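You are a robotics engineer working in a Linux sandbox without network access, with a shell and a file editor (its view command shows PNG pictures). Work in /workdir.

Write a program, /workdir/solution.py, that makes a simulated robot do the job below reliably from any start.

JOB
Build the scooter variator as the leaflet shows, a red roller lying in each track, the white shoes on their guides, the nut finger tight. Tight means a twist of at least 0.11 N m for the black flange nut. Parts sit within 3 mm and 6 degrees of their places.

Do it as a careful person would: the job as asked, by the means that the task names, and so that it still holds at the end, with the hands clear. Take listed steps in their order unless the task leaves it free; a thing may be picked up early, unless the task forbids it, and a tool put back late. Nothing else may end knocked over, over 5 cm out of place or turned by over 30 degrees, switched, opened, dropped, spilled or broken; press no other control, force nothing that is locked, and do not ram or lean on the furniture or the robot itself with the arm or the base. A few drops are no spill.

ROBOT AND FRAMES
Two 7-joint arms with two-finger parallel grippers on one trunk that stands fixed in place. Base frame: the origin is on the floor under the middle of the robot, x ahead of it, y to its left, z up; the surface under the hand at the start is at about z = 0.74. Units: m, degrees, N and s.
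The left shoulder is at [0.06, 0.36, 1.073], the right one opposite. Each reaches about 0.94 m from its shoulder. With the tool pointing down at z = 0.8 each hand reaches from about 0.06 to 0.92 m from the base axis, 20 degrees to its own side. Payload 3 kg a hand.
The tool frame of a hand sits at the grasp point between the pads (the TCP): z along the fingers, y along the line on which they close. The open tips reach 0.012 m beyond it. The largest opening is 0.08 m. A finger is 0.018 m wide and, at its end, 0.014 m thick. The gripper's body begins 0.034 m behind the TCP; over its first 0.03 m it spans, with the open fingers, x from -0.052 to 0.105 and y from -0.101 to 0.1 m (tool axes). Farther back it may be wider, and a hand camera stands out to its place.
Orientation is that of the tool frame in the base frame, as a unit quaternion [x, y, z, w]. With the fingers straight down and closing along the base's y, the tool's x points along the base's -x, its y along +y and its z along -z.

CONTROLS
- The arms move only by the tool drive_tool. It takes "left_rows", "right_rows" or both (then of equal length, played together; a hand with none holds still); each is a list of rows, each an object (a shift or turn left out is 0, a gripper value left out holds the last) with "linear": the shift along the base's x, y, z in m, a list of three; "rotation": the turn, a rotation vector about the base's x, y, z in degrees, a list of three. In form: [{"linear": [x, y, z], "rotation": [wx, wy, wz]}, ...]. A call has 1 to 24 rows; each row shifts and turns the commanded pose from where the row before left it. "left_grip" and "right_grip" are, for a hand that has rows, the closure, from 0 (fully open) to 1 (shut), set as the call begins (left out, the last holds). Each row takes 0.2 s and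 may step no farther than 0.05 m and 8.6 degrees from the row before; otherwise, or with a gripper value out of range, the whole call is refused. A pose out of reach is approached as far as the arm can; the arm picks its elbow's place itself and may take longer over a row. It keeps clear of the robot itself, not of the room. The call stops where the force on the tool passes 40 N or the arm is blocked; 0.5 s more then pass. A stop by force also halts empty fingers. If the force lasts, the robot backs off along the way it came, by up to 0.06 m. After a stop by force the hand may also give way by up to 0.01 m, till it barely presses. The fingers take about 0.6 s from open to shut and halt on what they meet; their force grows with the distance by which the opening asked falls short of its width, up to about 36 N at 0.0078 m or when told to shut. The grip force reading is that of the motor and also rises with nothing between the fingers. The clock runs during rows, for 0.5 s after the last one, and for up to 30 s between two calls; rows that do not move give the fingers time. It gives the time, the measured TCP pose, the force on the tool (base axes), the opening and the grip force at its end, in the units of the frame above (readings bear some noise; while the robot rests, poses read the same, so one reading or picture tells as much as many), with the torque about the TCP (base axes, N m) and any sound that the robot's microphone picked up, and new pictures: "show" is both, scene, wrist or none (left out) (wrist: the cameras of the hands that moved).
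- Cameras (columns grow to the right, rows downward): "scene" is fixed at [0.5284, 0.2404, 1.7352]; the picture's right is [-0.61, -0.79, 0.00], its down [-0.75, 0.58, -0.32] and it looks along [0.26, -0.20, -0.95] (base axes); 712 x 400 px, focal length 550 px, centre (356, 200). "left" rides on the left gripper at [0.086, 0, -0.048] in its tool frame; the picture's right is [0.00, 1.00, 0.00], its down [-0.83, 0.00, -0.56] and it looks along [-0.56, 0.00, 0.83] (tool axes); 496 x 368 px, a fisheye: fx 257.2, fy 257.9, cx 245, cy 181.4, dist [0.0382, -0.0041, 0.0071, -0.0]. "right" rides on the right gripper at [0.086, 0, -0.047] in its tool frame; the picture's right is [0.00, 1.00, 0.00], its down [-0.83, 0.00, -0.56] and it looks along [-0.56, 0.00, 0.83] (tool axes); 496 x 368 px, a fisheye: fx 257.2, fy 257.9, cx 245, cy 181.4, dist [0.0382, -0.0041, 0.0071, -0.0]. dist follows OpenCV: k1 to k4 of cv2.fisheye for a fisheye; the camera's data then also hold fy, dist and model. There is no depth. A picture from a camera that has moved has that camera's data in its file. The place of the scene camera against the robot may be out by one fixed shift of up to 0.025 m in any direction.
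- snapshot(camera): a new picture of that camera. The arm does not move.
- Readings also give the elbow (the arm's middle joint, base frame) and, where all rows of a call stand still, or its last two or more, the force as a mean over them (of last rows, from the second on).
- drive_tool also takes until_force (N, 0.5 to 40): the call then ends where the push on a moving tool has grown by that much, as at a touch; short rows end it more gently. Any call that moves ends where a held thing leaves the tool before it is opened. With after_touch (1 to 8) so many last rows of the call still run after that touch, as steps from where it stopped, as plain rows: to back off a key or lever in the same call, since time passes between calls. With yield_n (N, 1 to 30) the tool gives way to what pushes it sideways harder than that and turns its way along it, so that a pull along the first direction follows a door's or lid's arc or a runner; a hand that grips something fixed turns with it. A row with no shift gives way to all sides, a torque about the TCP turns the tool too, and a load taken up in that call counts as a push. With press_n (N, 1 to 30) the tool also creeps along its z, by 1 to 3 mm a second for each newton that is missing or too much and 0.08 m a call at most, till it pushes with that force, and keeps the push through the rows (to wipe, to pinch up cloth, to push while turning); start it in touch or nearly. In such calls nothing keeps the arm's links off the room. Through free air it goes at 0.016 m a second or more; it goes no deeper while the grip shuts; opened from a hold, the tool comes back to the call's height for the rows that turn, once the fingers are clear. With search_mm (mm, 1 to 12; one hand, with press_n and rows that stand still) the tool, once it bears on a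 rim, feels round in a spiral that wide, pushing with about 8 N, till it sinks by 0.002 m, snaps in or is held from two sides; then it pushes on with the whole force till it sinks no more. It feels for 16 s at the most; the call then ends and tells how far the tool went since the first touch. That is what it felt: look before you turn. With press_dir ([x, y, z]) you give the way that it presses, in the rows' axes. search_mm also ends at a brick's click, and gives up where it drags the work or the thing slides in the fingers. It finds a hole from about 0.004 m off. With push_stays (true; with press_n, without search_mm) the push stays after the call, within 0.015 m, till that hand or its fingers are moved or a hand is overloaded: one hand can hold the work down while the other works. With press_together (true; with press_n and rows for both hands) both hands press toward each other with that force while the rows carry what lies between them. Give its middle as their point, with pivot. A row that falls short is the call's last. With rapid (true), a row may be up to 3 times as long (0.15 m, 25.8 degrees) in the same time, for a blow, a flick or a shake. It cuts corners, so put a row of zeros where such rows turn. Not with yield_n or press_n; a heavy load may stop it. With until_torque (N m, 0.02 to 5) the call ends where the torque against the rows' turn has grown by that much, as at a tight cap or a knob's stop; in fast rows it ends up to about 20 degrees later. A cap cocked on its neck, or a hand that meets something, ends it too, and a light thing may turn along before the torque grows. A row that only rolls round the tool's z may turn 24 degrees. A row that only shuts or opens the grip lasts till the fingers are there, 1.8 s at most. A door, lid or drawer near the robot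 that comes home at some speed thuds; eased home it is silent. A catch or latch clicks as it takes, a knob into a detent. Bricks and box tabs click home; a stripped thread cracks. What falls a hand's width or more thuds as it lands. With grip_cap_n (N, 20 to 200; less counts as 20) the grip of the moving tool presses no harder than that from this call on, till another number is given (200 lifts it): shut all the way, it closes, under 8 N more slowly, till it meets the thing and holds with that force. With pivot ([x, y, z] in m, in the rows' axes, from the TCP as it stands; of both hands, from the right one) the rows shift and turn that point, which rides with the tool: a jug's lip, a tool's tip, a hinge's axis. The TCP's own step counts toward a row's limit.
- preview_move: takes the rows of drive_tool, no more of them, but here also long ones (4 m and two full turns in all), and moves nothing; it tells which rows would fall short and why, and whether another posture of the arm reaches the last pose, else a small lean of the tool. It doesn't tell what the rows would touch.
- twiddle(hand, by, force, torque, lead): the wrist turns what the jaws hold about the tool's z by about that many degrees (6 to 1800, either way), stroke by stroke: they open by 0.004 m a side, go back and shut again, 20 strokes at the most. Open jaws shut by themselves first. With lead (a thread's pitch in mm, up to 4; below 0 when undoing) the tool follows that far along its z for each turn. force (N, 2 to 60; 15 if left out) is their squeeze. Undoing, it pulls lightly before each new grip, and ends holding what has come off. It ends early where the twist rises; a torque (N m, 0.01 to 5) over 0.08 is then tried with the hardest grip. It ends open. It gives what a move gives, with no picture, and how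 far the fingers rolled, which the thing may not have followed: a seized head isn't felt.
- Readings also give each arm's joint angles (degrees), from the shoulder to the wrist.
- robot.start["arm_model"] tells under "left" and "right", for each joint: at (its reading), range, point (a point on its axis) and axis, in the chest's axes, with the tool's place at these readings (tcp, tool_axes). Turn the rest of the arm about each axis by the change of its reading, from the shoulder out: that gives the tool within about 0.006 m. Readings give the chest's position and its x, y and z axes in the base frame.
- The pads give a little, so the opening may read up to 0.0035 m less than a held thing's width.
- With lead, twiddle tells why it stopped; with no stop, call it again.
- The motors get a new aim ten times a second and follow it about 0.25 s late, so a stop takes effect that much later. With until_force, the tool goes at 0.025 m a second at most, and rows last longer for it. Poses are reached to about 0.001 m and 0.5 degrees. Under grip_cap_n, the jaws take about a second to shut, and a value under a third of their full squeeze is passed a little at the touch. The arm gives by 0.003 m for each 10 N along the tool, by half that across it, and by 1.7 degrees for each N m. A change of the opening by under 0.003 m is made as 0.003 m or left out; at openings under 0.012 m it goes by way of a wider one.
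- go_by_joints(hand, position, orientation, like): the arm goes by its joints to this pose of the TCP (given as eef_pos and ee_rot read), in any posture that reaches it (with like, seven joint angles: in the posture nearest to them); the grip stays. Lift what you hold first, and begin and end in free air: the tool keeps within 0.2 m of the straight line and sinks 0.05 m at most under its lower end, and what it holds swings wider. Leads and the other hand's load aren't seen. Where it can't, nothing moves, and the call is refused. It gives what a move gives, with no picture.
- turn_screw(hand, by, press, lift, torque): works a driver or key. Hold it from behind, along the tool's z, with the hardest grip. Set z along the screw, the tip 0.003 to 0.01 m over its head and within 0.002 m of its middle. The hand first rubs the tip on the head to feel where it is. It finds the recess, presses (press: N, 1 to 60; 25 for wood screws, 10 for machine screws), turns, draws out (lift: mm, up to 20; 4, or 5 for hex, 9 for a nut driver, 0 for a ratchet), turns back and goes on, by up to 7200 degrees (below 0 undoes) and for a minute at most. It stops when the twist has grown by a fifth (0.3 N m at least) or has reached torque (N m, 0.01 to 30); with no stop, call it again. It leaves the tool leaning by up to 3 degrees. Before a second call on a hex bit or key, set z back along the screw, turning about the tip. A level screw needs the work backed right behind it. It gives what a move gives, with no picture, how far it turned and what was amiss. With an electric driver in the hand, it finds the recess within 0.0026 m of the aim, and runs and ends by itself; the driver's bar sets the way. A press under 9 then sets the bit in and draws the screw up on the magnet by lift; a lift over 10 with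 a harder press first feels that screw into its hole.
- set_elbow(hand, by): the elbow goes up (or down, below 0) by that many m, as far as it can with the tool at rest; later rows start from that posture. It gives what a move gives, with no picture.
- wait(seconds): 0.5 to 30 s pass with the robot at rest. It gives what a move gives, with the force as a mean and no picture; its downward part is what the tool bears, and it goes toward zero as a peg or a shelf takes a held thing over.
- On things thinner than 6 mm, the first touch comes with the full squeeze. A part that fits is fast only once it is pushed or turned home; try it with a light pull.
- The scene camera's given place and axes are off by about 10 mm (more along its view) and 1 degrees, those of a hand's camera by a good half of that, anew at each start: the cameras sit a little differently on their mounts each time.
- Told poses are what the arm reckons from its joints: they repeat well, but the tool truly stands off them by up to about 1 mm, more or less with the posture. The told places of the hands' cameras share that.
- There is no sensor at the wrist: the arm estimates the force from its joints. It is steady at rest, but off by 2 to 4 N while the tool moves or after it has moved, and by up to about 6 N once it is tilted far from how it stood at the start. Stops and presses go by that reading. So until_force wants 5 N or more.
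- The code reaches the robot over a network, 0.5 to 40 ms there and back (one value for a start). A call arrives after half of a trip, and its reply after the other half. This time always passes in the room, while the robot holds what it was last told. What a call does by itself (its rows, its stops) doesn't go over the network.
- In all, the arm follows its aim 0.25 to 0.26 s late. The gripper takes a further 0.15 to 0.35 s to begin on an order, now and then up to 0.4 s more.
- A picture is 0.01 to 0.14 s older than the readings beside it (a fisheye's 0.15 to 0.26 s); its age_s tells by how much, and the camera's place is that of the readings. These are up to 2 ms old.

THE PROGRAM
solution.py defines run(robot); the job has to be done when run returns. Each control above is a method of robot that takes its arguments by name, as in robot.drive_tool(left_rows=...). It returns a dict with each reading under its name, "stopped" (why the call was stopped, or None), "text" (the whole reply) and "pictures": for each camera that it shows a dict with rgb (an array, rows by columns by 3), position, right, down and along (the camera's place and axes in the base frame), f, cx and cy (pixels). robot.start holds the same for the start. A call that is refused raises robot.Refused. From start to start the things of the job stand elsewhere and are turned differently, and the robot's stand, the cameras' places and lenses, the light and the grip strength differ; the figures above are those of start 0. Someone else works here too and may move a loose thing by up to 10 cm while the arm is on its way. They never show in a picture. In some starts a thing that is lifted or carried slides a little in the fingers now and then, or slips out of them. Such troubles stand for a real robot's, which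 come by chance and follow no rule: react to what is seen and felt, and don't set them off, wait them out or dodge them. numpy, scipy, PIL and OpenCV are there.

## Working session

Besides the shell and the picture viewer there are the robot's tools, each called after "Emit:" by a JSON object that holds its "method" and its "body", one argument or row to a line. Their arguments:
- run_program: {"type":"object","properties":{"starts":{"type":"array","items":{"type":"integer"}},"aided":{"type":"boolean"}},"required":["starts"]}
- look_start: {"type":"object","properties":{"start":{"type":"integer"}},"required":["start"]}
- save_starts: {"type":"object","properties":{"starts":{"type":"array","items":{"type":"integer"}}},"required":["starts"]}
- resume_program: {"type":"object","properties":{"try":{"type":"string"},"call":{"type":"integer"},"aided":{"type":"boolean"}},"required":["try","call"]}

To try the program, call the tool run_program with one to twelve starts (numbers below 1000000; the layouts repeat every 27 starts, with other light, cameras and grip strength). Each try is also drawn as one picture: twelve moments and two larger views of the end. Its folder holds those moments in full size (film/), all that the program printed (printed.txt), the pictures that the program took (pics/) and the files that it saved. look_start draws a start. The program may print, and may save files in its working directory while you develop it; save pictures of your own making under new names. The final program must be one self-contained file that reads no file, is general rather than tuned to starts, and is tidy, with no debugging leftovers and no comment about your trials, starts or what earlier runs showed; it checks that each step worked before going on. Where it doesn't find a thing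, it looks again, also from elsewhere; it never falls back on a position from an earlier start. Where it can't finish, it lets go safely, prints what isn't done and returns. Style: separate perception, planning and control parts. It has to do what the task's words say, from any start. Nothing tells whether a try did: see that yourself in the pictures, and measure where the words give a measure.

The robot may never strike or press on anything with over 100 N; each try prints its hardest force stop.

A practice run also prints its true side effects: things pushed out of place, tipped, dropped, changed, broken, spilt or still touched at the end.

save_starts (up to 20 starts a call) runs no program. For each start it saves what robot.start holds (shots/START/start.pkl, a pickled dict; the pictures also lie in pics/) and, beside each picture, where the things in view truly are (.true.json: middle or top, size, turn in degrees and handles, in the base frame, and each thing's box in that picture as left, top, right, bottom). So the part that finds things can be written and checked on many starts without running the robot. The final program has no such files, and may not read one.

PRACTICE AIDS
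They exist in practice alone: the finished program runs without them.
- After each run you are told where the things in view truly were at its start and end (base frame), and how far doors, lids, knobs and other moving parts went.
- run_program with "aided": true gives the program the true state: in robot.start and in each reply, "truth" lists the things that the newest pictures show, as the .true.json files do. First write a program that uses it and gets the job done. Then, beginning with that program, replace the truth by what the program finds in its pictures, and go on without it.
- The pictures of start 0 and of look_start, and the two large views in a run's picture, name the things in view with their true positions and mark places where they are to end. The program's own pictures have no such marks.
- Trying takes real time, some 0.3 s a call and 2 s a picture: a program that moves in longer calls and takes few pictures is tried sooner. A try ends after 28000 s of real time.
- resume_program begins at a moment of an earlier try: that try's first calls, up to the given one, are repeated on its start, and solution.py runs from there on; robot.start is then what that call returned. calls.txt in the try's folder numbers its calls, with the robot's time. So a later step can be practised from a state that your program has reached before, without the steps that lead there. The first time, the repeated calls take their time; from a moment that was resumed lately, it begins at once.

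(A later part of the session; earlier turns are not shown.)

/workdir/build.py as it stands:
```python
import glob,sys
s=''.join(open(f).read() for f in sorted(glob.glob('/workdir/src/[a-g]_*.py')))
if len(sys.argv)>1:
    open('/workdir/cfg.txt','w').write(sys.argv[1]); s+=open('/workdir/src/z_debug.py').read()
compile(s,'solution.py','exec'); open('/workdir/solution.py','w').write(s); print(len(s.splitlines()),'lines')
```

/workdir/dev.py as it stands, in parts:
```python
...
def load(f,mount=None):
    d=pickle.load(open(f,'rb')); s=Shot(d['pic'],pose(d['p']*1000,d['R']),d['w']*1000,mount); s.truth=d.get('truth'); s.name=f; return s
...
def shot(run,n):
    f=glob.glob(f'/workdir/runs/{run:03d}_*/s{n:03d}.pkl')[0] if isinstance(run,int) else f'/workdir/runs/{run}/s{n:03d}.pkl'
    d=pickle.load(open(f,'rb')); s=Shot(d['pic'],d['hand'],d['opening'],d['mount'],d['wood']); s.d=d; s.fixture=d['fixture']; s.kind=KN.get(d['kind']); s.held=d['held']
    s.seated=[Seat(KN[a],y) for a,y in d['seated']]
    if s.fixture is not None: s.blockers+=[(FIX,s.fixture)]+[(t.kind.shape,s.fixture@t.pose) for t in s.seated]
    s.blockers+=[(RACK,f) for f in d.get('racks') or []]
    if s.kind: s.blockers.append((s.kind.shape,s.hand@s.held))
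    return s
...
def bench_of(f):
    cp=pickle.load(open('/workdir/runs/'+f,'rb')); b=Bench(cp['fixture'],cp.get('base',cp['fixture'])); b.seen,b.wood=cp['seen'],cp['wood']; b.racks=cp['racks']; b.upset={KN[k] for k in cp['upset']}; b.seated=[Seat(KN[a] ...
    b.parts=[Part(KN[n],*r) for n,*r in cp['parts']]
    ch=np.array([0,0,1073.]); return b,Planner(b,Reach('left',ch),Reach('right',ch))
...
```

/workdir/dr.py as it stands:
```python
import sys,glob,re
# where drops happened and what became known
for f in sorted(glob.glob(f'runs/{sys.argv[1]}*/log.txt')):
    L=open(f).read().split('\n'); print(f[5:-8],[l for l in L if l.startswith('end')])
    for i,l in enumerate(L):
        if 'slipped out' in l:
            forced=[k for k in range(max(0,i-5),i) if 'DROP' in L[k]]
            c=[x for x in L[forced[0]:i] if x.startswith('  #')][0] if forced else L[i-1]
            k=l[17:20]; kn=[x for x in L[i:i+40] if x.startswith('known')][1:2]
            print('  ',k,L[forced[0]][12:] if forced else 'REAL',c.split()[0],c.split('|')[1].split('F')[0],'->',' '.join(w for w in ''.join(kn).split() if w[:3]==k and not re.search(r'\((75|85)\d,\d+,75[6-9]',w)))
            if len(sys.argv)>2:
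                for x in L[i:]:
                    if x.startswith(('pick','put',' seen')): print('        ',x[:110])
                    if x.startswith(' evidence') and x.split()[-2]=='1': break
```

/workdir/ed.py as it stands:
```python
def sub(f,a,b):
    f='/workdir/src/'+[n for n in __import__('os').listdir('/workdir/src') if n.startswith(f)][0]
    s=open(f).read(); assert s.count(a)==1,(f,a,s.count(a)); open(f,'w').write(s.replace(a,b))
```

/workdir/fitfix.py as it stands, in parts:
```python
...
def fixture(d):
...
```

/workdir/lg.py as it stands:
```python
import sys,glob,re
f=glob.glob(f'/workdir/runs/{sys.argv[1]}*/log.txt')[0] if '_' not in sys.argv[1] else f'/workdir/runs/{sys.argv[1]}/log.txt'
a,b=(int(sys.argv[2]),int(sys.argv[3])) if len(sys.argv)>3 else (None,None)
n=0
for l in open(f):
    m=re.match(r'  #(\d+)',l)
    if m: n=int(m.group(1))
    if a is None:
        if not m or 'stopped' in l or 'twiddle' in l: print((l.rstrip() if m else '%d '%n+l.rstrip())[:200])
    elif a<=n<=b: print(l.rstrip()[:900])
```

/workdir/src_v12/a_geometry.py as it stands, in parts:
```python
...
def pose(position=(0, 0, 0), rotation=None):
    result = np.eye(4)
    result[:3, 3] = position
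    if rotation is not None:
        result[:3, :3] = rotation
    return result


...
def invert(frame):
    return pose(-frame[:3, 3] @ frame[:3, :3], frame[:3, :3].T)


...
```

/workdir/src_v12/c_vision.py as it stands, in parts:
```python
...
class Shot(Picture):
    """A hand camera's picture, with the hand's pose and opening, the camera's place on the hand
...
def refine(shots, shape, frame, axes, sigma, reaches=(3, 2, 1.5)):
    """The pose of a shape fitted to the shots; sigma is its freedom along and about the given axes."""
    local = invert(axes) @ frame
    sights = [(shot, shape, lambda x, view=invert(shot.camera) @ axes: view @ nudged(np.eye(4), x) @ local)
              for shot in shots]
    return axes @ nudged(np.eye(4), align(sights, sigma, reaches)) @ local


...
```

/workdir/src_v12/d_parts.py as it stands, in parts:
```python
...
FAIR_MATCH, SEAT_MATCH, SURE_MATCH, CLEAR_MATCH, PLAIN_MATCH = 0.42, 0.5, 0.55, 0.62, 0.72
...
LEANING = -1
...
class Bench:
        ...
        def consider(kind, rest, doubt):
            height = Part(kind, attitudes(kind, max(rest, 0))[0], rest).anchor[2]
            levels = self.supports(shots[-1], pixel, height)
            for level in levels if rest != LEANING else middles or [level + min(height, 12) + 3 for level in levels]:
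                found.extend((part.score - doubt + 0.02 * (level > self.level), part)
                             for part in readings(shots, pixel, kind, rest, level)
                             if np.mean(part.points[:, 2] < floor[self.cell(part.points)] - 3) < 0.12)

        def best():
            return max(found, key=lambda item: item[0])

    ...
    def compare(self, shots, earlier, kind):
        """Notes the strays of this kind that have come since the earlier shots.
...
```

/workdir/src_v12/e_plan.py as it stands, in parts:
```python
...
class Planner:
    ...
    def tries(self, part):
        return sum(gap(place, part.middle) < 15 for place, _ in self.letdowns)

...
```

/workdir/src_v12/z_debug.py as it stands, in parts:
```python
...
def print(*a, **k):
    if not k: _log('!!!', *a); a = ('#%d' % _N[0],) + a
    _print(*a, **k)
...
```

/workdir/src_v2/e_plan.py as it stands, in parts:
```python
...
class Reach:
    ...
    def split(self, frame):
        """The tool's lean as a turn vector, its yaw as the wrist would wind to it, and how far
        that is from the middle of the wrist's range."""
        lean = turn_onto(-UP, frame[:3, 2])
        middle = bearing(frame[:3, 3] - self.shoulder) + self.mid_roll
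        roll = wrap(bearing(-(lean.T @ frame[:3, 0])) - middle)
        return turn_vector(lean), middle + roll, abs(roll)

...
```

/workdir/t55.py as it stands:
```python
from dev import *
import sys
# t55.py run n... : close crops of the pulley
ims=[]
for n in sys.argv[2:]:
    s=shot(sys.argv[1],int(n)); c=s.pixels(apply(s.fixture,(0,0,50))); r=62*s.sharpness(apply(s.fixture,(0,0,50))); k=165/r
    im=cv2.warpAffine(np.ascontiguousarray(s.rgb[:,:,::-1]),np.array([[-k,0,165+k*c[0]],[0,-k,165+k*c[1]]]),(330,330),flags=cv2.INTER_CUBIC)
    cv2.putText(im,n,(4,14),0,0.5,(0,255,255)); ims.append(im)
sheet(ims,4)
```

```bash
cd /workdir; python dr.py 049 | cut -c1-150; python lg.py 049_start90 100 170 | grep -v "^  #.*\(show=\|| \).*w79\|fixture\|evidence roller \(90\|150\|210\|270\|330\)" | cut -c1-170
```

```text
049_start88 ['end; real time 1025 clock 1414.0']
   rol row 12 of 24 #73  804.7 240.7 764.9  -> rol(811,229,750)0.71
   rol row 12 of 19 #92  806.2 113.1 820.3  -> rol(707,259,750)0.72
   ram row 3 of 22 #242  834.8 -143.7 763.2  -> ram(819,-123,744)0.87
   sho row 9 of 23 #308  738.2 -48.2 792.3  -> sho(863,-302,751)0.70 sho(680,-200,751)0.78 sho(747,-39,751)0.78
   sho row 19 of 23 #339  801.5 20.9 836.4  -> sho(863,-302,751)0.70 sho(747,-39,751)0.78 sho-1(768,2,764)0.65 sho3(786,30,806)0.55
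049_start89 ['end; real time 850 clock 1285.6']
   rol row 21 of 24 #78  803.2 154.7 806.4  -> rol(806,146,749)0.75
   rol row 20 of 23 #97  802.5 71.1 847.0  -> rol(806,146,749)0.75
   rol REAL #199  805.6 170.2 777.7  -> rol(809,148,749)0.78
   ram row 11 of 20 #253  726.9 -67.8 783.0  -> ram(717,-64,743)0.91
   sho row 2 of 6 #325  674.2 -174.8 761.2  -> sho(754,-147,750)0.71 sho5(657,-144,749)0.83
   sho row 4 of 24 #415  653.2 -135.6 768.2  -> sho(655,-133,750)0.77
   nut row 7 of 18 #467  791.2 -216.8 763.8  -> nut1(786,-209,747)0.79
049_start90 ['end; real time 1099 clock 1650.1']
   rol row 13 of 24 #82  803.6 225.7 762.9  -> rol(749,306,757)0.78 rol(802,198,749)0.78
   rol row 12 of 17 #102  803.6 91.2 839.1  -> rol(749,306,757)0.78 rol1(809,76,789)0.66
   rol REAL #739  803.2 121.7 823.3  -> 
049_start91 ['end; real time 864 clock 1287.4']
   sle row 0 of 24 #51  649.6 50.2 788.5  -> sle(673,36,762)0.82
   rol row 8 of 24 #123  806.2 328.9 763.8  -> rol(804,307,750)0.75
   rol row 4 of 24 #160  804.3 262.7 765.0  -> rol1(803,249,748)0.77
   ram row 1 of 24 #288  628.1 30.6 764.2  -> ram(622,4,744)0.85
   sho row 14 of 24 #354  723.3 -19.1 799.1  -> sho(661,-210,751)0.62 sho4(714,-89,750)0.66
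   sho row 2 of 6 #380  649.5 -201.4 762.2  -> sho4(714,-89,750)0.66 sho(640,-195,751)0.76
049_start92 ['end; real time 786 clock 1229.8']
   sle row 1 of 20 #50  656.1 -45.6 785.6  -> sle(663,-44,761)0.72
   rol row 9 of 24 #155  800.3 307.8 776.7  -> rol1(819,299,747)0.95
   rol row 16 of 24 #194  796.0 226.6 763.6  -> rol1(819,299,747)0.95 rol(801,218,749)0.78
   ram row 12 of 16 #272  706.4 -89.8 764.0  -> ram(700,-91,743)0.75
   sho row 11 of 14 #323  718.2 -96.9 761.9  -> sho(746,-162,750)0.63 sho(690,-289,750)0.58 sho(705,-83,750)0.84
   sho row 11 of 24 #403  684.9 -48.0 770.5  -> sho(746,-162,750)0.63 sho(688,-42,750)0.64
049_start93 ['end; real time 836 clock 1319.5']
   sle row 17 of 20 #50  771.3 34.5 876.9  -> 
   rol row 6 of 24 #73  803.3 338.8 782.1  -> rol1(825,334,748)0.96
   rol row 17 of 24 #111  789.7 129.6 822.7  -> rol1(825,334,748)0.96 rol1(789,126,758)0.78
   ram row 3 of 24 #292  646.4 -103.3 763.6  -> ram(644,-108,744)0.88
   sho row 16 of 21 #376  666.9 -191.2 781.0  -> sho(706,-174,751)0.66 sho(698,-216,751)0.72
   sho row 6 of 9 #403  644.0 -179.2 761.9  -> sho(706,-174,751)0.66 sho(634,-168,751)0.83
   nut row 7 of 12 #500  738.6 -120.0 762.1  -> nut1(707,-91,748)0.89
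  #100 l 4 left_grip=1.0 | 800.1 193.4 758.2 F 1.4 1.0 0.3 w13.3
  #101 l 1 show=wrist | 800.1 193.4 758.2 F 1.4 1.0 0.3 w13.3
 gripped -0.3 -0.0 0.0 / -0.0 -0.0 -0.0 0.81 true 0.6 0.3 0.1 yaw -120
*** DROP at row 12 of 17
  #102 l 12 | 803.6 91.2 839.1 F 1.7 -0.9 -1.8 w13.3
  #103 l 3 left_grip=0.4 | 803.8 71.1 837.6 F -0.2 -0.2 -0.6 w48.2
  #104 l 2 left_grip=0.55 | 803.7 70.9 836.4 F 0.0 -0.4 -1.0 w36.2
!!! Setback: the roller slipped out of the fingers.
=== recover roller 30 call 104 clock 213.8
  #105 l 3 left_grip=0.47 | 803.7 70.9 836.4 F -0.4 -0.5 -0.9 w42.2
  #106 l 2 | 800.9 68.8 866.2 F 0.9 -1.4 -1.5 w42.2
  #107 l 7 left_grip=0.0 | 768.9 45.1 902.2 F 0.3 -1.9 -0.3 w80.0
  #108 l 1 show=wrist | 769.0 45.2 902.1 F 0.1 -1.9 -0.4 w80.0
inspect 803.7 70.9 836.4 230
known: rol(749,306,757)0.78 rol(854,330,757)0.71 rol(854,280,757)0.73 rol(851,358,757)0.70 rol(755,280,757)0.79
  #109 l 6 left_grip=0.0 | 761.1 22.8 876.3 F 0.5 0.9 -1.4 w80.0
  #110 l 1 show=wrist | 761.2 22.9 876.4 F 0.3 0.4 -1.3 w80.0
  #111 l 11 left_grip=0.0 | 783.9 58.7 873.5 F 0.4 -0.4 -2.5 w80.0
  #112 l 1 show=wrist | 783.9 58.7 873.5 F 0.4 -0.3 -2.3 w80.0
 evidence roller 30 2 0.24
 seen roller 1 809.0 75.9 788.7 0.66 true 1.0 -0.9 -3.7 yaw -109
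compared
known: rol(749,306,757)0.78 rol(854,330,757)0.71 rol(854,280,757)0.73 rol(851,358,757)0.70 rol(755,280,757)0.79 rol1(809,76,789)0.66
=== fit roller 30 call 112 clock 225.2
pick left roller 1 809.0 75.9 788.7 w18 yaw 20 tilt -32 cant 0 skew 0 off -6 stretch 647
  #113 l 19 left_grip=0.62 | 749.5 53.0 888.9 F 0.1 0.0 -1.9 w29.8
  #114 l 4 | 789.6 69.7 819.6 F 0.1 -0.1 -0.9 w29.8
  #115 l 6 til_force=8 | 801.8 72.6 799.5 F 1.3 1.0 -1.6 w29.8
  #116 l 4 left_grip=1.0 | 801.0 70.6 804.4 F -2.3 -1.9 5.9 w0.0
!!! Setback: the fingers missed the roller.
=== recover roller 30 call 116 clock 242.5
  #117 l 3 left_grip=0.7 | 801.2 70.9 803.7 F -0.1 -0.9 -0.3 w24.0
  #118 l 2 | 786.2 67.3 825.1 F 1.0 -1.1 -1.1 w24.0
  #119 l 2 | 786.1 65.6 829.1 F -0.3 -0.6 -1.8 w24.0
inspect 801.0 70.6 804.4 230
known: rol(749,306,757)0.78 rol(854,330,757)0.71 rol(854,280,757)0.73 rol(851,358,757)0.70 rol(755,280,757)0.79 rol1(809,76,789)0.66
 evidence roller 30 2 -0.13
 seen roller 1 810.2 77.6 788.7 0.63 true 1.8 -0.6 -3.7 yaw -110
compared
known: rol(749,306,757)0.78 rol(854,330,757)0.71 rol(854,280,757)0.73 rol(851,358,757)0.70 rol(755,280,757)0.79 rol1(810,78,789)0.63
=== fit roller 30 call 126 clock 264.2
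pick left roller 1 810.2 77.6 788.7 w18 yaw -160 tilt 16 cant 0 skew 0 off 6 stretch 674
  #127 l 15 left_grip=0.62 | 776.3 65.0 903.0 F 0.8 1.4 -1.9 w29.6
  #128 l 4 | 797.0 73.4 824.3 F -1.4 0.7 -1.1 w29.6
  #129 l 6 til_force=8 | 803.5 74.4 801.5 F -1.8 -0.2 1.7 w29.6
  #130 l 4 left_grip=1.0 | 803.8 74.1 806.1 F -2.4 -0.5 8.4 w0.0
!!! Setback: the fingers missed the roller.
=== recover roller 30 call 130 clock 276.9
  #131 l 3 left_grip=0.7 | 803.7 74.0 806.5 F 0.0 -1.4 0.7 w24.0
  #132 l 2 | 795.7 71.7 830.5 F 0.9 0.5 -1.3 w24.0
  #133 l 2 | 796.3 71.0 834.8 F 1.1 0.7 -1.7 w24.0
  #134 l 5 left_grip=0.0 | 761.0 61.5 901.5 F -1.3 1.8 0.0 w80.0
  #135 l 1 show=wrist | 761.0 61.4 901.4 F -1.1 1.8 -0.2 w80.0
inspect 803.8 74.1 806.1 230
known: rol(749,306,757)0.78 rol(854,330,757)0.71 rol(854,280,757)0.73 rol(851,358,757)0.70 rol(755,280,757)0.79 rol1(810,78,789)0.63
  #136 l 10 left_grip=0.0 | 761.9 22.4 877.7 F -1.2 -2.7 -0.7 w80.0
  #137 l 1 show=wrist | 762.0 22.7 877.5 F -1.3 -2.7 -0.9 w80.0
  #138 l 11 left_grip=0.0 | 782.7 58.9 873.3 F 1.4 0.2 -1.6 w80.0
  #139 l 1 show=wrist | 782.8 58.9 873.4 F 1.3 0.0 -1.6 w80.0
 evidence roller 30 2 -0.07
 seen roller 1 810.1 77.1 788.7 0.63 true 1.9 -0.1 -3.7 yaw -113
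compared
known: rol(749,306,757)0.78 rol(854,330,757)0.71 rol(854,280,757)0.73 rol(851,358,757)0.70 rol(755,280,757)0.79 rol1(810,77,789)0.63
=== fit roller 30 call 139 clock 290.7
push left roller 1 810.1 77.1 788.7 by 0.0 85.0 0.0 axis [ 0.26 -0.   -0.97]
  #140 l 15 left_grip=0.0 | 775.3 50.2 828.7 F -1.3 -1.1 -2.6 w80.0
  #141 l 1 show=wrist | 775.3 50.2 828.6 F -1.3 -1.2 -2.7 w80.0
inspect 810.1 77.1 788.7 150
known: rol(749,306,757)0.78 rol(854,330,757)0.71 rol(854,280,757)0.73 rol(851,358,757)0.70 rol(755,280,757)0.79 rol1(810,77,789)0.63
  #142 l 11 left_grip=1.0 | 792.1 48.5 863.1 F 0.1 0.3 -0.9 w0.0
  #143 l 2 | 801.7 48.3 828.7 F -1.3 -0.2 0.9 w0.0
  #144 l 6 til_force=8 | 808.4 49.1 805.0 F 0.7 0.0 -0.9 w0.0
  #145 l 18 til_force=8 | 808.2 60.4 806.9 F -0.1 0.4 2.2 w0.0 stopped in row 5 (left hand): the force on the tool changed by as much as was asked; the c
  #146 l 3 | 798.2 60.7 843.5 F 1.0 -0.7 -2.2 w0.0
inspect 810.1 162.1 788.7 170
known: rol(749,306,757)0.78 rol(854,330,757)0.71 rol(854,280,757)0.73 rol(851,358,757)0.70 rol(755,280,757)0.79
=== recover roller 30 call 148 clock 312.4
inspect 766.6 164.2 837.1 230
known: rol(749,306,757)0.78 rol(854,330,757)0.71 rol(854,280,757)0.73 rol(851,358,757)0.70 rol(755,280,757)0.79
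 evidence roller 30 2 -0.07
 seen roller 1 810.8 76.8 788.7 0.66 true 1.2 -0.8 -3.7 yaw -104
compared
known: rol(749,306,757)0.78 rol(854,330,757)0.71 rol(854,280,757)0.73 rol(851,358,757)0.70 rol(755,280,757)0.79 rol1(811,77,789)0.66
=== fit roller 30 call 156 clock 329.2
pick left roller 0 755.0 280.0 757.0 w14 yaw -88 tilt 0 cant 0 skew 0 off 4 stretch 620
  #157 l 8 left_grip=0.68 | 755.2 276.0 870.8 F 0.1 0.6 -2.5 w25.4
  #158 l 1 show=wrist | 755.2 275.3 870.9 F -0.4 0.8 -3.0 w25.4
  #159 l 3 | 755.1 275.6 808.4 F 0.6 0.5 -0.6 w25.4
  #160 l 1 show=wrist | 755.1 275.7 808.6 F 0.7 0.6 -0.7 w25.4
 seen roller 0 754.7 280.2 757.0 0.81 true 0.3 -0.2 0.0 yaw -90
  #161 l 2 | 755.2 275.2 791.2 F 1.7 0.5 -0.4 w25.4
  #162 l 6 til_force=8 | 754.7 275.8 766.4 F 2.6 -0.3 -0.9 w25.4
  #163 l 4 left_grip=1.0 | 754.6 275.8 766.4 F 2.9 -0.5 -0.7 w13.3
  #164 l 1 show=wrist | 754.7 275.9 766.4 F 2.7 -0.5 -0.5 w13.3
 gripped -0.5 -0.0 0.0 / 0.0 -0.0 -0.0 0.66 true 0.3 0.1 0.0 yaw -90
  #165 l 24 | 803.4 70.8 827.1 F 0.8 -1.6 -0.5 w13.3
  #166 l 1 | 803.5 71.0 826.6 F -0.4 -2.3 -0.5 w13.3
  #167 l 1 show=wrist | 803.5 71.1 826.7 F -0.4 -2.2 -0.8 w13.3
 in hand 0.0 -0.0 0.0 / 0.0 -0.0 -0.1 0.83 true -0.2 -0.8 0.2 yaw -150
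  #168 l 4 til_force=7 | 804.3 70.8 813.4 F -0.5 -1.2 -0.5 w13.3
  #169 l 1 show=wrist | 804.3 70.9 813.4 F -0.5 -1.3 -0.3 w13.3
 in hand 0.0 -0.0 0.0 / 0.0 -0.0 -0.1 0.76 true 0.1 -0.6 0.5 yaw -150
  #170 l 2 | 803.8 70.5 812.5 F -2.1 -0.3 3.6 w13.3
```

```bash
cd /workdir; python t55.py 049_start90 110 112 137 139; python lg.py 049_start88 339 392 | grep -v "^  #.*\(show=\|| \).*w\(79\|80\)\|fixture \|evidence" | cut -c1-200
```

```text
  #339 l 19 | 801.5 20.9 836.4 F 0.7 0.1 0.9 w17.2
  #340 l 3 left_grip=0.4 | 823.3 59.6 852.0 F -0.7 -0.3 -2.0 w48.2
  #341 l 2 left_grip=0.55 | 823.3 59.7 851.5 F -0.4 -1.1 1.5 w36.2
!!! Setback: the shoe slipped out of the fingers.
=== recover shoe 0 call 341 clock 635.5
  #342 l 3 left_grip=0.47 | 823.2 59.6 851.4 F -0.3 -1.0 1.5 w42.2
  #343 l 2 | 814.2 60.2 880.6 F 1.1 2.1 -0.8 w42.2
inspect 823.3 59.7 851.5 230
known: nut(800,-289,747)0.79 sho(863,-302,751)0.70 sho(747,-39,751)0.78 sho-1(768,2,764)0.65
 twist 0.23
 seen shoe 3 785.8 30.3 805.7 0.55 true 1.2 -0.3 0.3 yaw 90
compared
known: nut(800,-289,747)0.79 sho(863,-302,751)0.70 sho(747,-39,751)0.78 sho-1(768,2,764)0.65 sho3(786,30,806)0.55
=== fit shoe 0 call 353 clock 683.8
pick right shoe 3 785.8 30.3 805.7 w18 yaw 82 tilt -20 cant 0 skew -20 off 0 stretch 702
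  #355 r 18 ight_grip=0.56 | 782.5 -6.5 914.3 F -0.6 1.2 1.6 w34.6
  #356 r 4 | 785.5 21.1 836.9 F 0.8 1.5 1.2 w34.6
  #357 r 6 til_force=8 | 785.5 29.2 816.1 F -0.2 3.7 3.2 w34.7
  #358 r 2 | 786.4 29.2 815.8 F -1.2 4.0 4.3 w34.8
  #359 r 2 | 786.4 29.2 815.8 F -1.7 4.1 6.0 w34.9
  #360 r 4 ight_grip=1.0 | 786.2 29.7 814.6 F -3.8 4.8 6.2 w20.8
  #361 r 3 til_force=12 | 786.7 28.3 818.7 F 1.6 2.0 3.0 w20.6 stopped in row 3 (right hand): the force on the tool changed by as much as was asked; the
  #362 r 3 ight_grip=0.56 | 786.8 28.1 817.9 F 1.4 2.7 2.2 w34.6
!!! Setback: the fingers caught something fixed beside the shoe.
=== recover shoe 0 call 362 clock 717.8
  #363 r 3 ight_grip=0.49 | 786.7 28.4 817.5 F 0.5 1.8 1.2 w40.6
  #364 r 2 | 784.8 28.4 820.4 F -0.6 0.7 1.7 w40.6 stopped in row 2 (right hand): the force on the tool passed its limit at 40 N (the reading
!!! Setback: the right hand was stopped on its way.
=== recover shoe 0 call 364 clock 720.4
  #365 r 3 ight_grip=0.42 | 784.8 28.5 820.4 F -0.6 0.7 1.6 w46.6
  #366 r 2 | 783.3 18.8 848.5 F 0.7 0.0 0.4 w46.6
inspect 784.8 28.4 820.4 230
known: nut(800,-289,747)0.79 sho(863,-302,751)0.70 sho(747,-39,751)0.78 sho-1(768,2,764)0.65 sho3(786,30,806)0.55 sho-1(733,0,764)0.55
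 twist 0.64
 seen shoe 3 786.4 30.0 805.7 0.57 true 0.6 0.0 0.3 yaw 91
compared
known: nut(800,-289,747)0.79 sho(863,-302,751)0.70 sho(747,-39,751)0.78 sho-1(768,2,764)0.65 sho-1(733,0,764)0.55 sho3(786,30,806)0.57
=== fit shoe 0 call 378 clock 780.6
pick left shoe 3 786.4 30.0 805.7 w18 yaw 82 tilt 36 cant 0 skew -20 off 0 stretch 692
  #379 l 24 left_grip=0.56 | 794.0 88.3 867.7 F -2.2 1.1 -2.9 w35.4
  #380 l 7 left_grip=0.56 | 796.8 95.7 900.4 F -2.4 0.5 -1.4 w35.4
  #381 l 4 | 789.9 46.9 834.4 F 0.9 1.6 -1.8 w35.4
  #382 l 6 til_force=8 | 787.7 33.4 815.6 F -0.5 1.1 0.0 w35.4
  #383 l 4 left_grip=1.0 | 787.7 33.5 815.6 F -0.6 1.1 0.0 w20.3
  #384 l 3 til_force=12 | 787.5 33.2 823.2 F -0.5 -1.5 0.1 w20.3
put left shoe 3 652.8 -43.0 748.7
  #385 l 16 | 655.4 -40.4 764.6 F -1.2 0.6 -1.6 w20.3
  #386 l 5 til_force=6 | 655.8 -41.5 757.9 F 1.4 0.2 1.2 w20.3
  #387 l 3 left_grip=0.6 | 655.8 -41.3 757.2 F -0.2 0.2 -0.9 w32.3
  #388 l 2 | 664.4 -25.4 780.9 F -2.3 0.5 -2.5 w32.3
!!! Setback: a shoe had strayed onto the fixture.
=== recover shoe 0 call 388 clock 816.9
  #389 l 3 left_grip=0.52 | 664.4 -25.4 780.8 F -2.2 0.5 -2.5 w38.3
  #390 l 2 | 673.3 -10.7 805.1 F 0.1 0.1 -1.4 w38.3
inspect 664.4 -25.4 780.9 230
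known: nut(800,-289,747)0.79 sho(863,-302,751)0.70 sho(747,-39,751)0.78 sho3(653,-43,749)1.00
```

View /workdir/tmp/a.png

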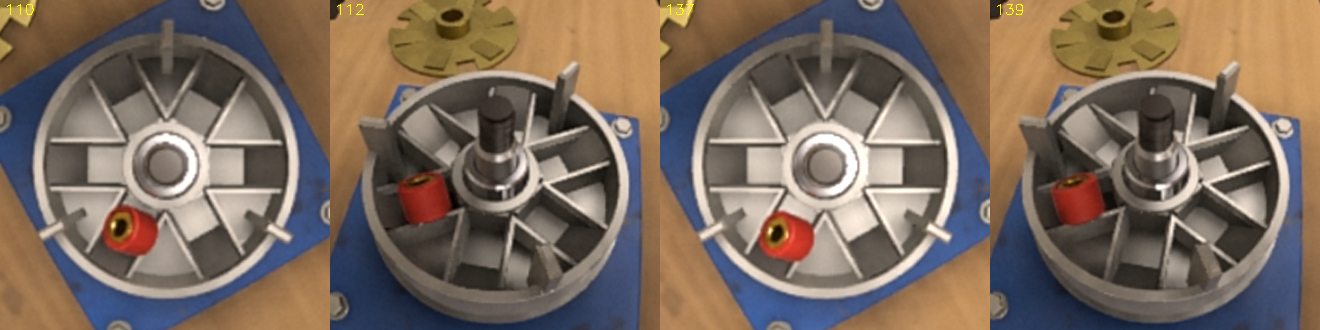

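```bash
cd /workdir; cat > p1.py <<'E'
from ed import sub
sub('d','''            if best()[0] < CLEAR_MATCH and kind in self.upset and is_close:
                consider(kind, LEANING, 0.12)
''','''            if middles or best()[0] < CLEAR_MATCH and kind in self.upset and is_close:
                consider(kind, LEANING, 0.06 if middles else 0.12)
''')
E
python p1.py; grep -l "compare" t*.py | tail -3; cat > t59.py <<'E'
from dev import *
import sys,re,os
# re-run compare at each "recover" that ended with a stray
for run in sys.argv[1:]:
    d=f'/workdir/runs/{run}'; L=open(d+'/log.txt').read().split('\n')
    cps=sorted(glob.glob(d+'/cp*.pkl')); refs=None
    for f in cps:
        cp=pickle.load(open(f,'rb'))
        if cp['refs'] is not None: refs=cp['refs']
        if cp['tag']!='fit' or not any(p[4] for p in cp['parts']) or refs is None: continue
        n=cp['n']; ns=[int(x[-7:-4]) for x in sorted(glob.glob(d+'/s[0-9]*.pkl')) if int(x[-7:-4])<=n][-2:]
        if not ns or ns[-1]!=n: continue
        b,P=bench_of(f'{run}/'+os.path.basename(f)); old=[p for p in b.parts if p.stray]; kind=old[0].kind
        shots=[shot(run,k) for k in ns]
        for s in shots: s.hand=b.fixture@invert(refine([s],b.shape,b.fixture,b.fixture@pose((0,0,50)),[1,1,.7,.15,.15,.3]))@s.hand
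        R=[Shot.__new__(Shot) for _ in refs]
        for s,x in zip(R,refs): s.__dict__.update(x)
        t0=time.time(); b.compare(shots,R,kind)
        tr=[np.array(t['centre'])*1e3 for s in shots for t in (s.d['truth'] or []) if kind.name.split()[-1] in t['name']]
        def show(p): return '%s %d %.2f err %s'%(p.kind.name,p.rest,p.score,min((t-p.middle for t in tr),key=np.linalg.norm).round(1) if tr else '')
        print(run,n,'%.0fs'%(time.time()-t0),'OLD',*map(show,old),'NEW',*[show(p)+' '+str(p.pose[:3,2]) for p in b.parts if p.stray],flush=True)
        if len(sys.argv)==2 and n>200: break
E
python t59.py 049_start90
```

```text
t32.py
t40.py
049_start90 112 1s OLD roller 1 0.66 err [ 1.  -0.9 -3.7] NEW roller -1 0.74 err [-0.4 -0.6  0.7] [ 0.11 -0.63  0.77]
049_start90 126 1s OLD roller 1 0.63 err [ 1.8 -0.6 -3.7] NEW roller -1 0.75 err [ 0.3 -0.1  2.1] [ 0.4  -0.67  0.62]
049_start90 139 1s OLD roller 1 0.63 err [ 1.9 -0.1 -3.7] NEW roller -1 0.77 err [0.3 0.2 2.1] [ 0.41 -0.64  0.65]
049_start90 156 1s OLD roller 1 0.66 err [ 1.2 -0.8 -3.7] NEW roller -1 0.75 err [ 0.4 -0.3  2.5] [ 0.41 -0.64  0.65]
049_start90 214 1s OLD roller 1 0.65 err [ 0.9 -0.2 -3.7] NEW roller -1 0.78 err [0.1 0.4 2.4] [ 0.39 -0.65  0.66]
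```

```bash
cd /workdir; timeout 550 python t59.py $(ls -d runs/04[0-9]_start* | xargs -n1 basename | grep -v "049_start90\|046_\|047_") 2>&1 | cut -c1-190 | awk '!s[$1 $5 $6 $7]++' | head -50
```

```text
044_start63 175 1s OLD roller -1 0.71 err [0.1 0.1 2.4] NEW roller -1 0.71 err [0.1 0.4 1.3] [ 0.2   0.72 -0.67]
044_start63 235 1s OLD roller -1 0.73 err [0.4 0.8 1.2] NEW roller -1 0.73 err [0.4 0.7 1.2] [0.02 0.69 0.73]
044_start63 295 1s OLD roller -1 0.81 err [0.3 0.8 1.3] NEW roller -1 0.81 err [0.3 0.8 1.3] [0.02 0.47 0.88]
044_start63 330 1s OLD roller 0 0.61 err [-0.9  0.3  0.1] NEW roller -1 0.69 err [-0.   0.1  1.4] [ 0.99  0.11 -0.09]
044_start63 458 1s OLD roller -1 0.76 err [0.  0.1 1.2] NEW roller -1 0.76 err [0.  0.2 1.2] [0.01 0.52 0.86]
044_start63 517 1s OLD roller -1 0.80 err [0.1 0.4 1.4] NEW roller -1 0.81 err [0.1 0.7 1.4] [-0.01  0.46  0.89]
044_start63 629 1s OLD roller -1 0.75 err [-0.5 -1.5  1. ] NEW roller -1 0.75 err [-0.5 -1.5  1.2] [-0.02 -0.75  0.66]
044_start63 686 1s OLD roller -1 0.74 err [0.4 0.  1.4] NEW roller -1 0.74 err [0.4 0.  1.2] [ 0.02  0.9  -0.44]
044_start63 741 1s OLD roller -1 0.72 err [ 0.5 -0.5  0.2] NEW roller -1 0.71 err [ 0.5 -0.6  0.2] [ 0.01 -0.96 -0.26]
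044_start66 84 2s OLD sleeve 1 0.68 err [-0.2  2.5  0.4] NEW sleeve 1 0.68 err [-0.1  2.4  0.3] [ 0.96  0.27 -0.  ]
049_start88 353 12s OLD shoe 3 0.55 err [ 1.2 -0.3  0.3] NEW shoe 3 0.55 err [ 1.2 -0.3  0.3] [-0.98 -0.2   0.  ]
049_start88 378 12s OLD shoe 3 0.57 err [0.6 0.  0.3] NEW shoe 3 0.57 err [0.6 0.  0.3] [-0.98 -0.21 -0.  ]
```

```bash
cd /workdir; cat > p1.py <<'E'
from ed import sub
sub('g','''if self.planner.tries(part) < 3]''','''if self.planner.is_hopeful(part)]''')
sub('e','''    def doubts(self, frames):''','''    def is_hopeful(self, part):
        """Whether a part is worth another try. A stray is in the way, and worth more of them."""
        return self.tries(part) < (9 if part.stray else 3)

    def doubts(self, frames):''')
sub('e','self.tries(part) == 2 and','self.tries(part) % 3 == 2 and')
sub('d','''        middles are the heights at which the middle of a leaning part is to be tried, if known."""''','''        For a stray, which may well lean, middles are the heights at which its middle is to be tried."""''')
E
python p1.py; python build.py "{'cp':'runs/049_start90/cp104.pkl','upto':2}"
```

```text
2471 lines
```

Emit:
{"method": "resume_program", "body": {
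  "try": "049_start90",
  "call": 104,
  "aided": true
}}

```text
start 90: the program ran to its end; ended at 1744 s after 525 calls; force stops 5, the hardest at 40 N; side effects: none; picture: runs/050_start90/film.png
truly, at the start (base frame, m): pulley sleeve middle [0.662, -0.08, 0.761], turned -66.0 degrees; ramp plate middle [0.838, -0.074, 0.747], turned -93.0 degrees; red roller weight middle [0.755, 0.38, 0.757], turned -90.0 degrees; red roller weight middle [0.749, 0.306, 0.757], turned -90.0 degrees; red roller weight middle [0.755, 0.28, 0.757], turned -90.0 degrees; red roller weight middle [0.853, 0.358, 0.757], turned -90.0 degrees; red roller weight middle [0.855, 0.33, 0.757], turned -90.0 degrees; red roller weight middle [0.855, 0.28, 0.757], turned -90.0 degrees; white guide shoe middle [0.891, -0.186, 0.749], turned -5.0 degrees; white guide shoe middle [0.649, -0.201, 0.749], turned 13.0 degrees; white guide shoe middle [0.77, -0.168, 0.749], turned -23.0 degrees; black flange nut middle [0.812, -0.278, 0.746], turned -117.0 degrees
truly, at the end (base frame, m): pulley sleeve middle [0.785, 0.06, 0.773], turned 9.0 degrees; ramp plate middle [0.838, -0.074, 0.747], turned -93.0 degrees; red roller weight middle [0.812, 0.076, 0.785], turned -74.0 degrees; red roller weight middle [0.749, 0.306, 0.757], turned -90.0 degrees; red roller weight middle [0.805, 0.191, 0.749], turned -120.0 degrees; red roller weight middle [0.853, 0.358, 0.757], turned -90.0 degrees; red roller weight middle [0.855, 0.33, 0.757], turned -90.0 degrees; red roller weight middle [0.855, 0.28, 0.757], turned -90.0 degrees; white guide shoe middle [0.891, -0.186, 0.749], turned -5.0 degrees; white guide shoe middle [0.649, -0.201, 0.749], turned 13.0 degrees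; white guide shoe middle [0.77, -0.168, 0.749], turned -23.0 degrees; black flange nut middle [0.812, -0.278, 0.746], turned -117.0 degrees; black damper rubber middle [0.685, -0.492, 0.754], turned -90.0 degrees; black damper rubber middle [0.685, -0.577, 0.754], turned -90.0 degrees; black damper rubber middle [0.81, -0.492, 0.754], turned -90.0 degrees; black damper rubber middle [0.81, -0.577, 0.754], turned -90.0 degrees
#121 Setback: a roller had strayed onto the fixture.
#132 Setback: the left hand was stopped on its way.
#187 Setback: the roller doesn't go in.
#206 Setback: a roller had strayed onto the fixture.
#217 Setback: the left hand was stopped on its way.
#228 Setback: the left hand was stopped on its way.
#239 Setback: the left hand was stopped on its way.
#294 Setback: the roller doesn't go in.
#307 Setback: the left hand was stopped on its way.
#324 Setback: a roller had strayed onto the fixture.
#341 Setback: a roller had strayed onto the fixture.
#396 Setback: the roller doesn't go in.
#453 Setback: the roller doesn't go in.
#510 Setback: the roller doesn't go in.
#567 Setback: the roller doesn't go in.
#624 Setback: the roller doesn't go in.
#624 Giving up, as the roller step keeps going wrong. Not done: roller (6 of 6 not in place), tightening the nut.
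```

```bash
cd /workdir; python lg.py 050_start90 104 345 | grep -A7 "^pick left roller -1\|^push\|seen roller -1" | grep -v "^  #.*\(show=\|| \).*w\(79\|80\)\|fixture \|evidence\|^known\|^compared\|^--\|^===\|^inspect" | cut -c1-150 | head -70
```

```text
 seen roller -1 809.5 75.5 782.7 0.77 true 0.5 -0.5 2.3 yaw -109
push left roller -1 809.5 75.5 782.7 by 0.0 85.0 0.0 axis [ 0.13 -0.22 -0.97]
  #115 l 13 left_grip=1.0 | 800.0 61.2 865.2 F 0.9 -0.9 -0.5 w0.0
  #116 l 2 | 805.4 53.2 830.2 F 0.8 -0.5 -0.4 w0.0
  #117 l 6 til_force=8 | 808.8 47.7 807.1 F 1.8 -0.4 -0.8 w0.0
 seen roller -1 811.9 76.9 785.5 0.75 true 0.1 -0.9 -0.5 yaw -106
push left roller -1 811.9 76.9 785.5 by 0.0 85.0 0.0 axis [ 0.26 -0.   -0.97]
  #132 l 24 left_grip=1.0 | 777.1 53.0 834.7 F 1.0 -0.3 0.4 w0.0 stopped in row 11 (left hand): the force on the tool passed its limit at 40 N (the re
!!! Setback: the left hand was stopped on its way.
 seen roller -1 811.5 76.6 782.8 0.72 true 0.5 -0.6 2.2 yaw -106
pick left roller 0 755.0 280.0 757.0 w14 yaw -88 tilt 0 cant 0 skew 0 off 4 stretch 620
  #141 l 8 left_grip=0.68 | 754.0 275.7 871.4 F -0.1 -0.2 -0.3 w26.2
  #142 l 1 show=wrist | 753.9 275.6 871.5 F 0.5 -0.8 -0.9 w26.2
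  #143 l 3 | 755.2 274.4 808.0 F 0.7 -1.6 -0.6 w26.2
 seen roller -1 812.4 76.9 784.5 0.76 true -0.4 0.1 0.5 yaw -17
push left roller -1 812.4 76.9 784.5 by 0.0 85.0 0.0 axis [ 0.43 -0.25 -0.87]
  #200 l 13 left_grip=1.0 | 783.1 63.8 861.6 F 1.0 1.0 -2.4 w0.0
  #201 l 2 | 797.8 55.3 828.9 F 1.0 1.3 0.3 w0.0
  #202 l 6 til_force=8 | 808.8 50.2 809.9 F -2.7 -0.2 -0.8 w0.0
 seen roller -1 811.9 76.7 785.0 0.76 true 0.1 -0.7 -0.0 yaw 2
push left roller -1 811.9 76.7 785.0 by 0.0 85.0 0.0 axis [ 0.43 -0.25 -0.87]
  #217 l 24 left_grip=1.0 | 777.7 52.5 836.1 F -2.1 0.0 -1.9 w0.0 stopped in row 5 (left hand): the held thing left the tool; the commanded pose is no
!!! Setback: the left hand was stopped on its way.
 seen roller -1 811.4 76.2 782.7 0.77 true 0.6 -0.2 2.3 yaw 2
push left roller -1 811.4 76.2 782.7 by 0.0 85.0 0.0 axis [ 0.22  0.13 -0.97]
  #228 l 10 left_grip=1.0 | 774.6 52.6 830.7 F -3.9 2.7 0.2 w10.6 stopped in row 5 (left hand): the force on the tool passed its limit at 40 N (the re
!!! Setback: the left hand was stopped on its way.
 seen roller -1 811.3 76.4 782.5 0.76 true 0.7 -0.4 2.5 yaw 2
push left roller -1 811.3 76.4 782.5 by 22.0 82.1 0.0 axis [ 0.13 -0.22 -0.97]
  #239 l 24 left_grip=1.0 | 774.4 51.2 828.8 F -0.8 -0.1 -2.8 w11.0 stopped in row 1 (left hand): the force on the tool passed its limit at 40 N (the 
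!!! Setback: the left hand was stopped on its way.
 seen roller -1 811.4 76.6 782.7 0.72 true 0.6 -0.6 2.3 yaw 2
pick left roller 0 804.7 192.2 749.0 w14 yaw -120 tilt 0 cant 0 skew 0 off 4 stretch 683
  #248 l 8 left_grip=0.68 | 802.6 188.3 863.6 F 1.8 -2.2 -1.6 w26.2
  #249 l 1 show=wrist | 802.5 188.2 863.6 F 1.6 -2.2 -1.8 w26.2
  #250 l 3 | 802.8 188.1 800.5 F -0.1 -0.2 -1.7 w26.2
 seen roller -1 812.3 77.0 784.9 0.75 true -0.3 0.0 0.1 yaw 60
push left roller -1 812.3 77.0 784.9 by 0.0 85.0 0.0 axis [ 0.13 -0.22 -0.97]
  #307 l 13 left_grip=1.0 | 782.3 57.9 837.6 F -0.7 -1.4 -0.9 w0.0 stopped in row 7 (left hand): the force on the tool passed its limit at 40 N (the r
!!! Setback: the left hand was stopped on its way.
 seen roller -1 812.2 77.3 785.6 0.74 true -0.2 -0.3 -0.6 yaw 60
push left roller -1 812.2 77.3 785.6 by 0.0 85.0 0.0 axis [ 0.26 -0.   -0.97]
  #318 l 23 left_grip=1.0 | 793.6 46.0 863.4 F 0.5 -1.5 -1.6 w0.0
  #319 l 2 | 803.2 46.9 828.6 F 0.2 -1.4 -0.8 w0.0
  #320 l 6 til_force=8 | 810.8 46.8 805.4 F -0.2 -0.6 -1.3 w0.0
 seen roller -1 812.0 77.1 785.7 0.75 true 0.0 -1.1 -0.7 yaw 62
push left roller -1 812.0 77.1 785.7 by 0.0 85.0 0.0 axis [ 0.43 -0.25 -0.87]
  #335 l 13 left_grip=1.0 | 783.1 64.5 860.8 F 0.9 0.7 -1.8 w0.0
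  #336 l 2 | 797.7 55.7 829.3 F 0.2 -0.2 -0.5 w0.0
  #337 l 6 til_force=8 | 809.0 49.2 809.8 F -1.1 -0.4 -1.0 w0.0
```

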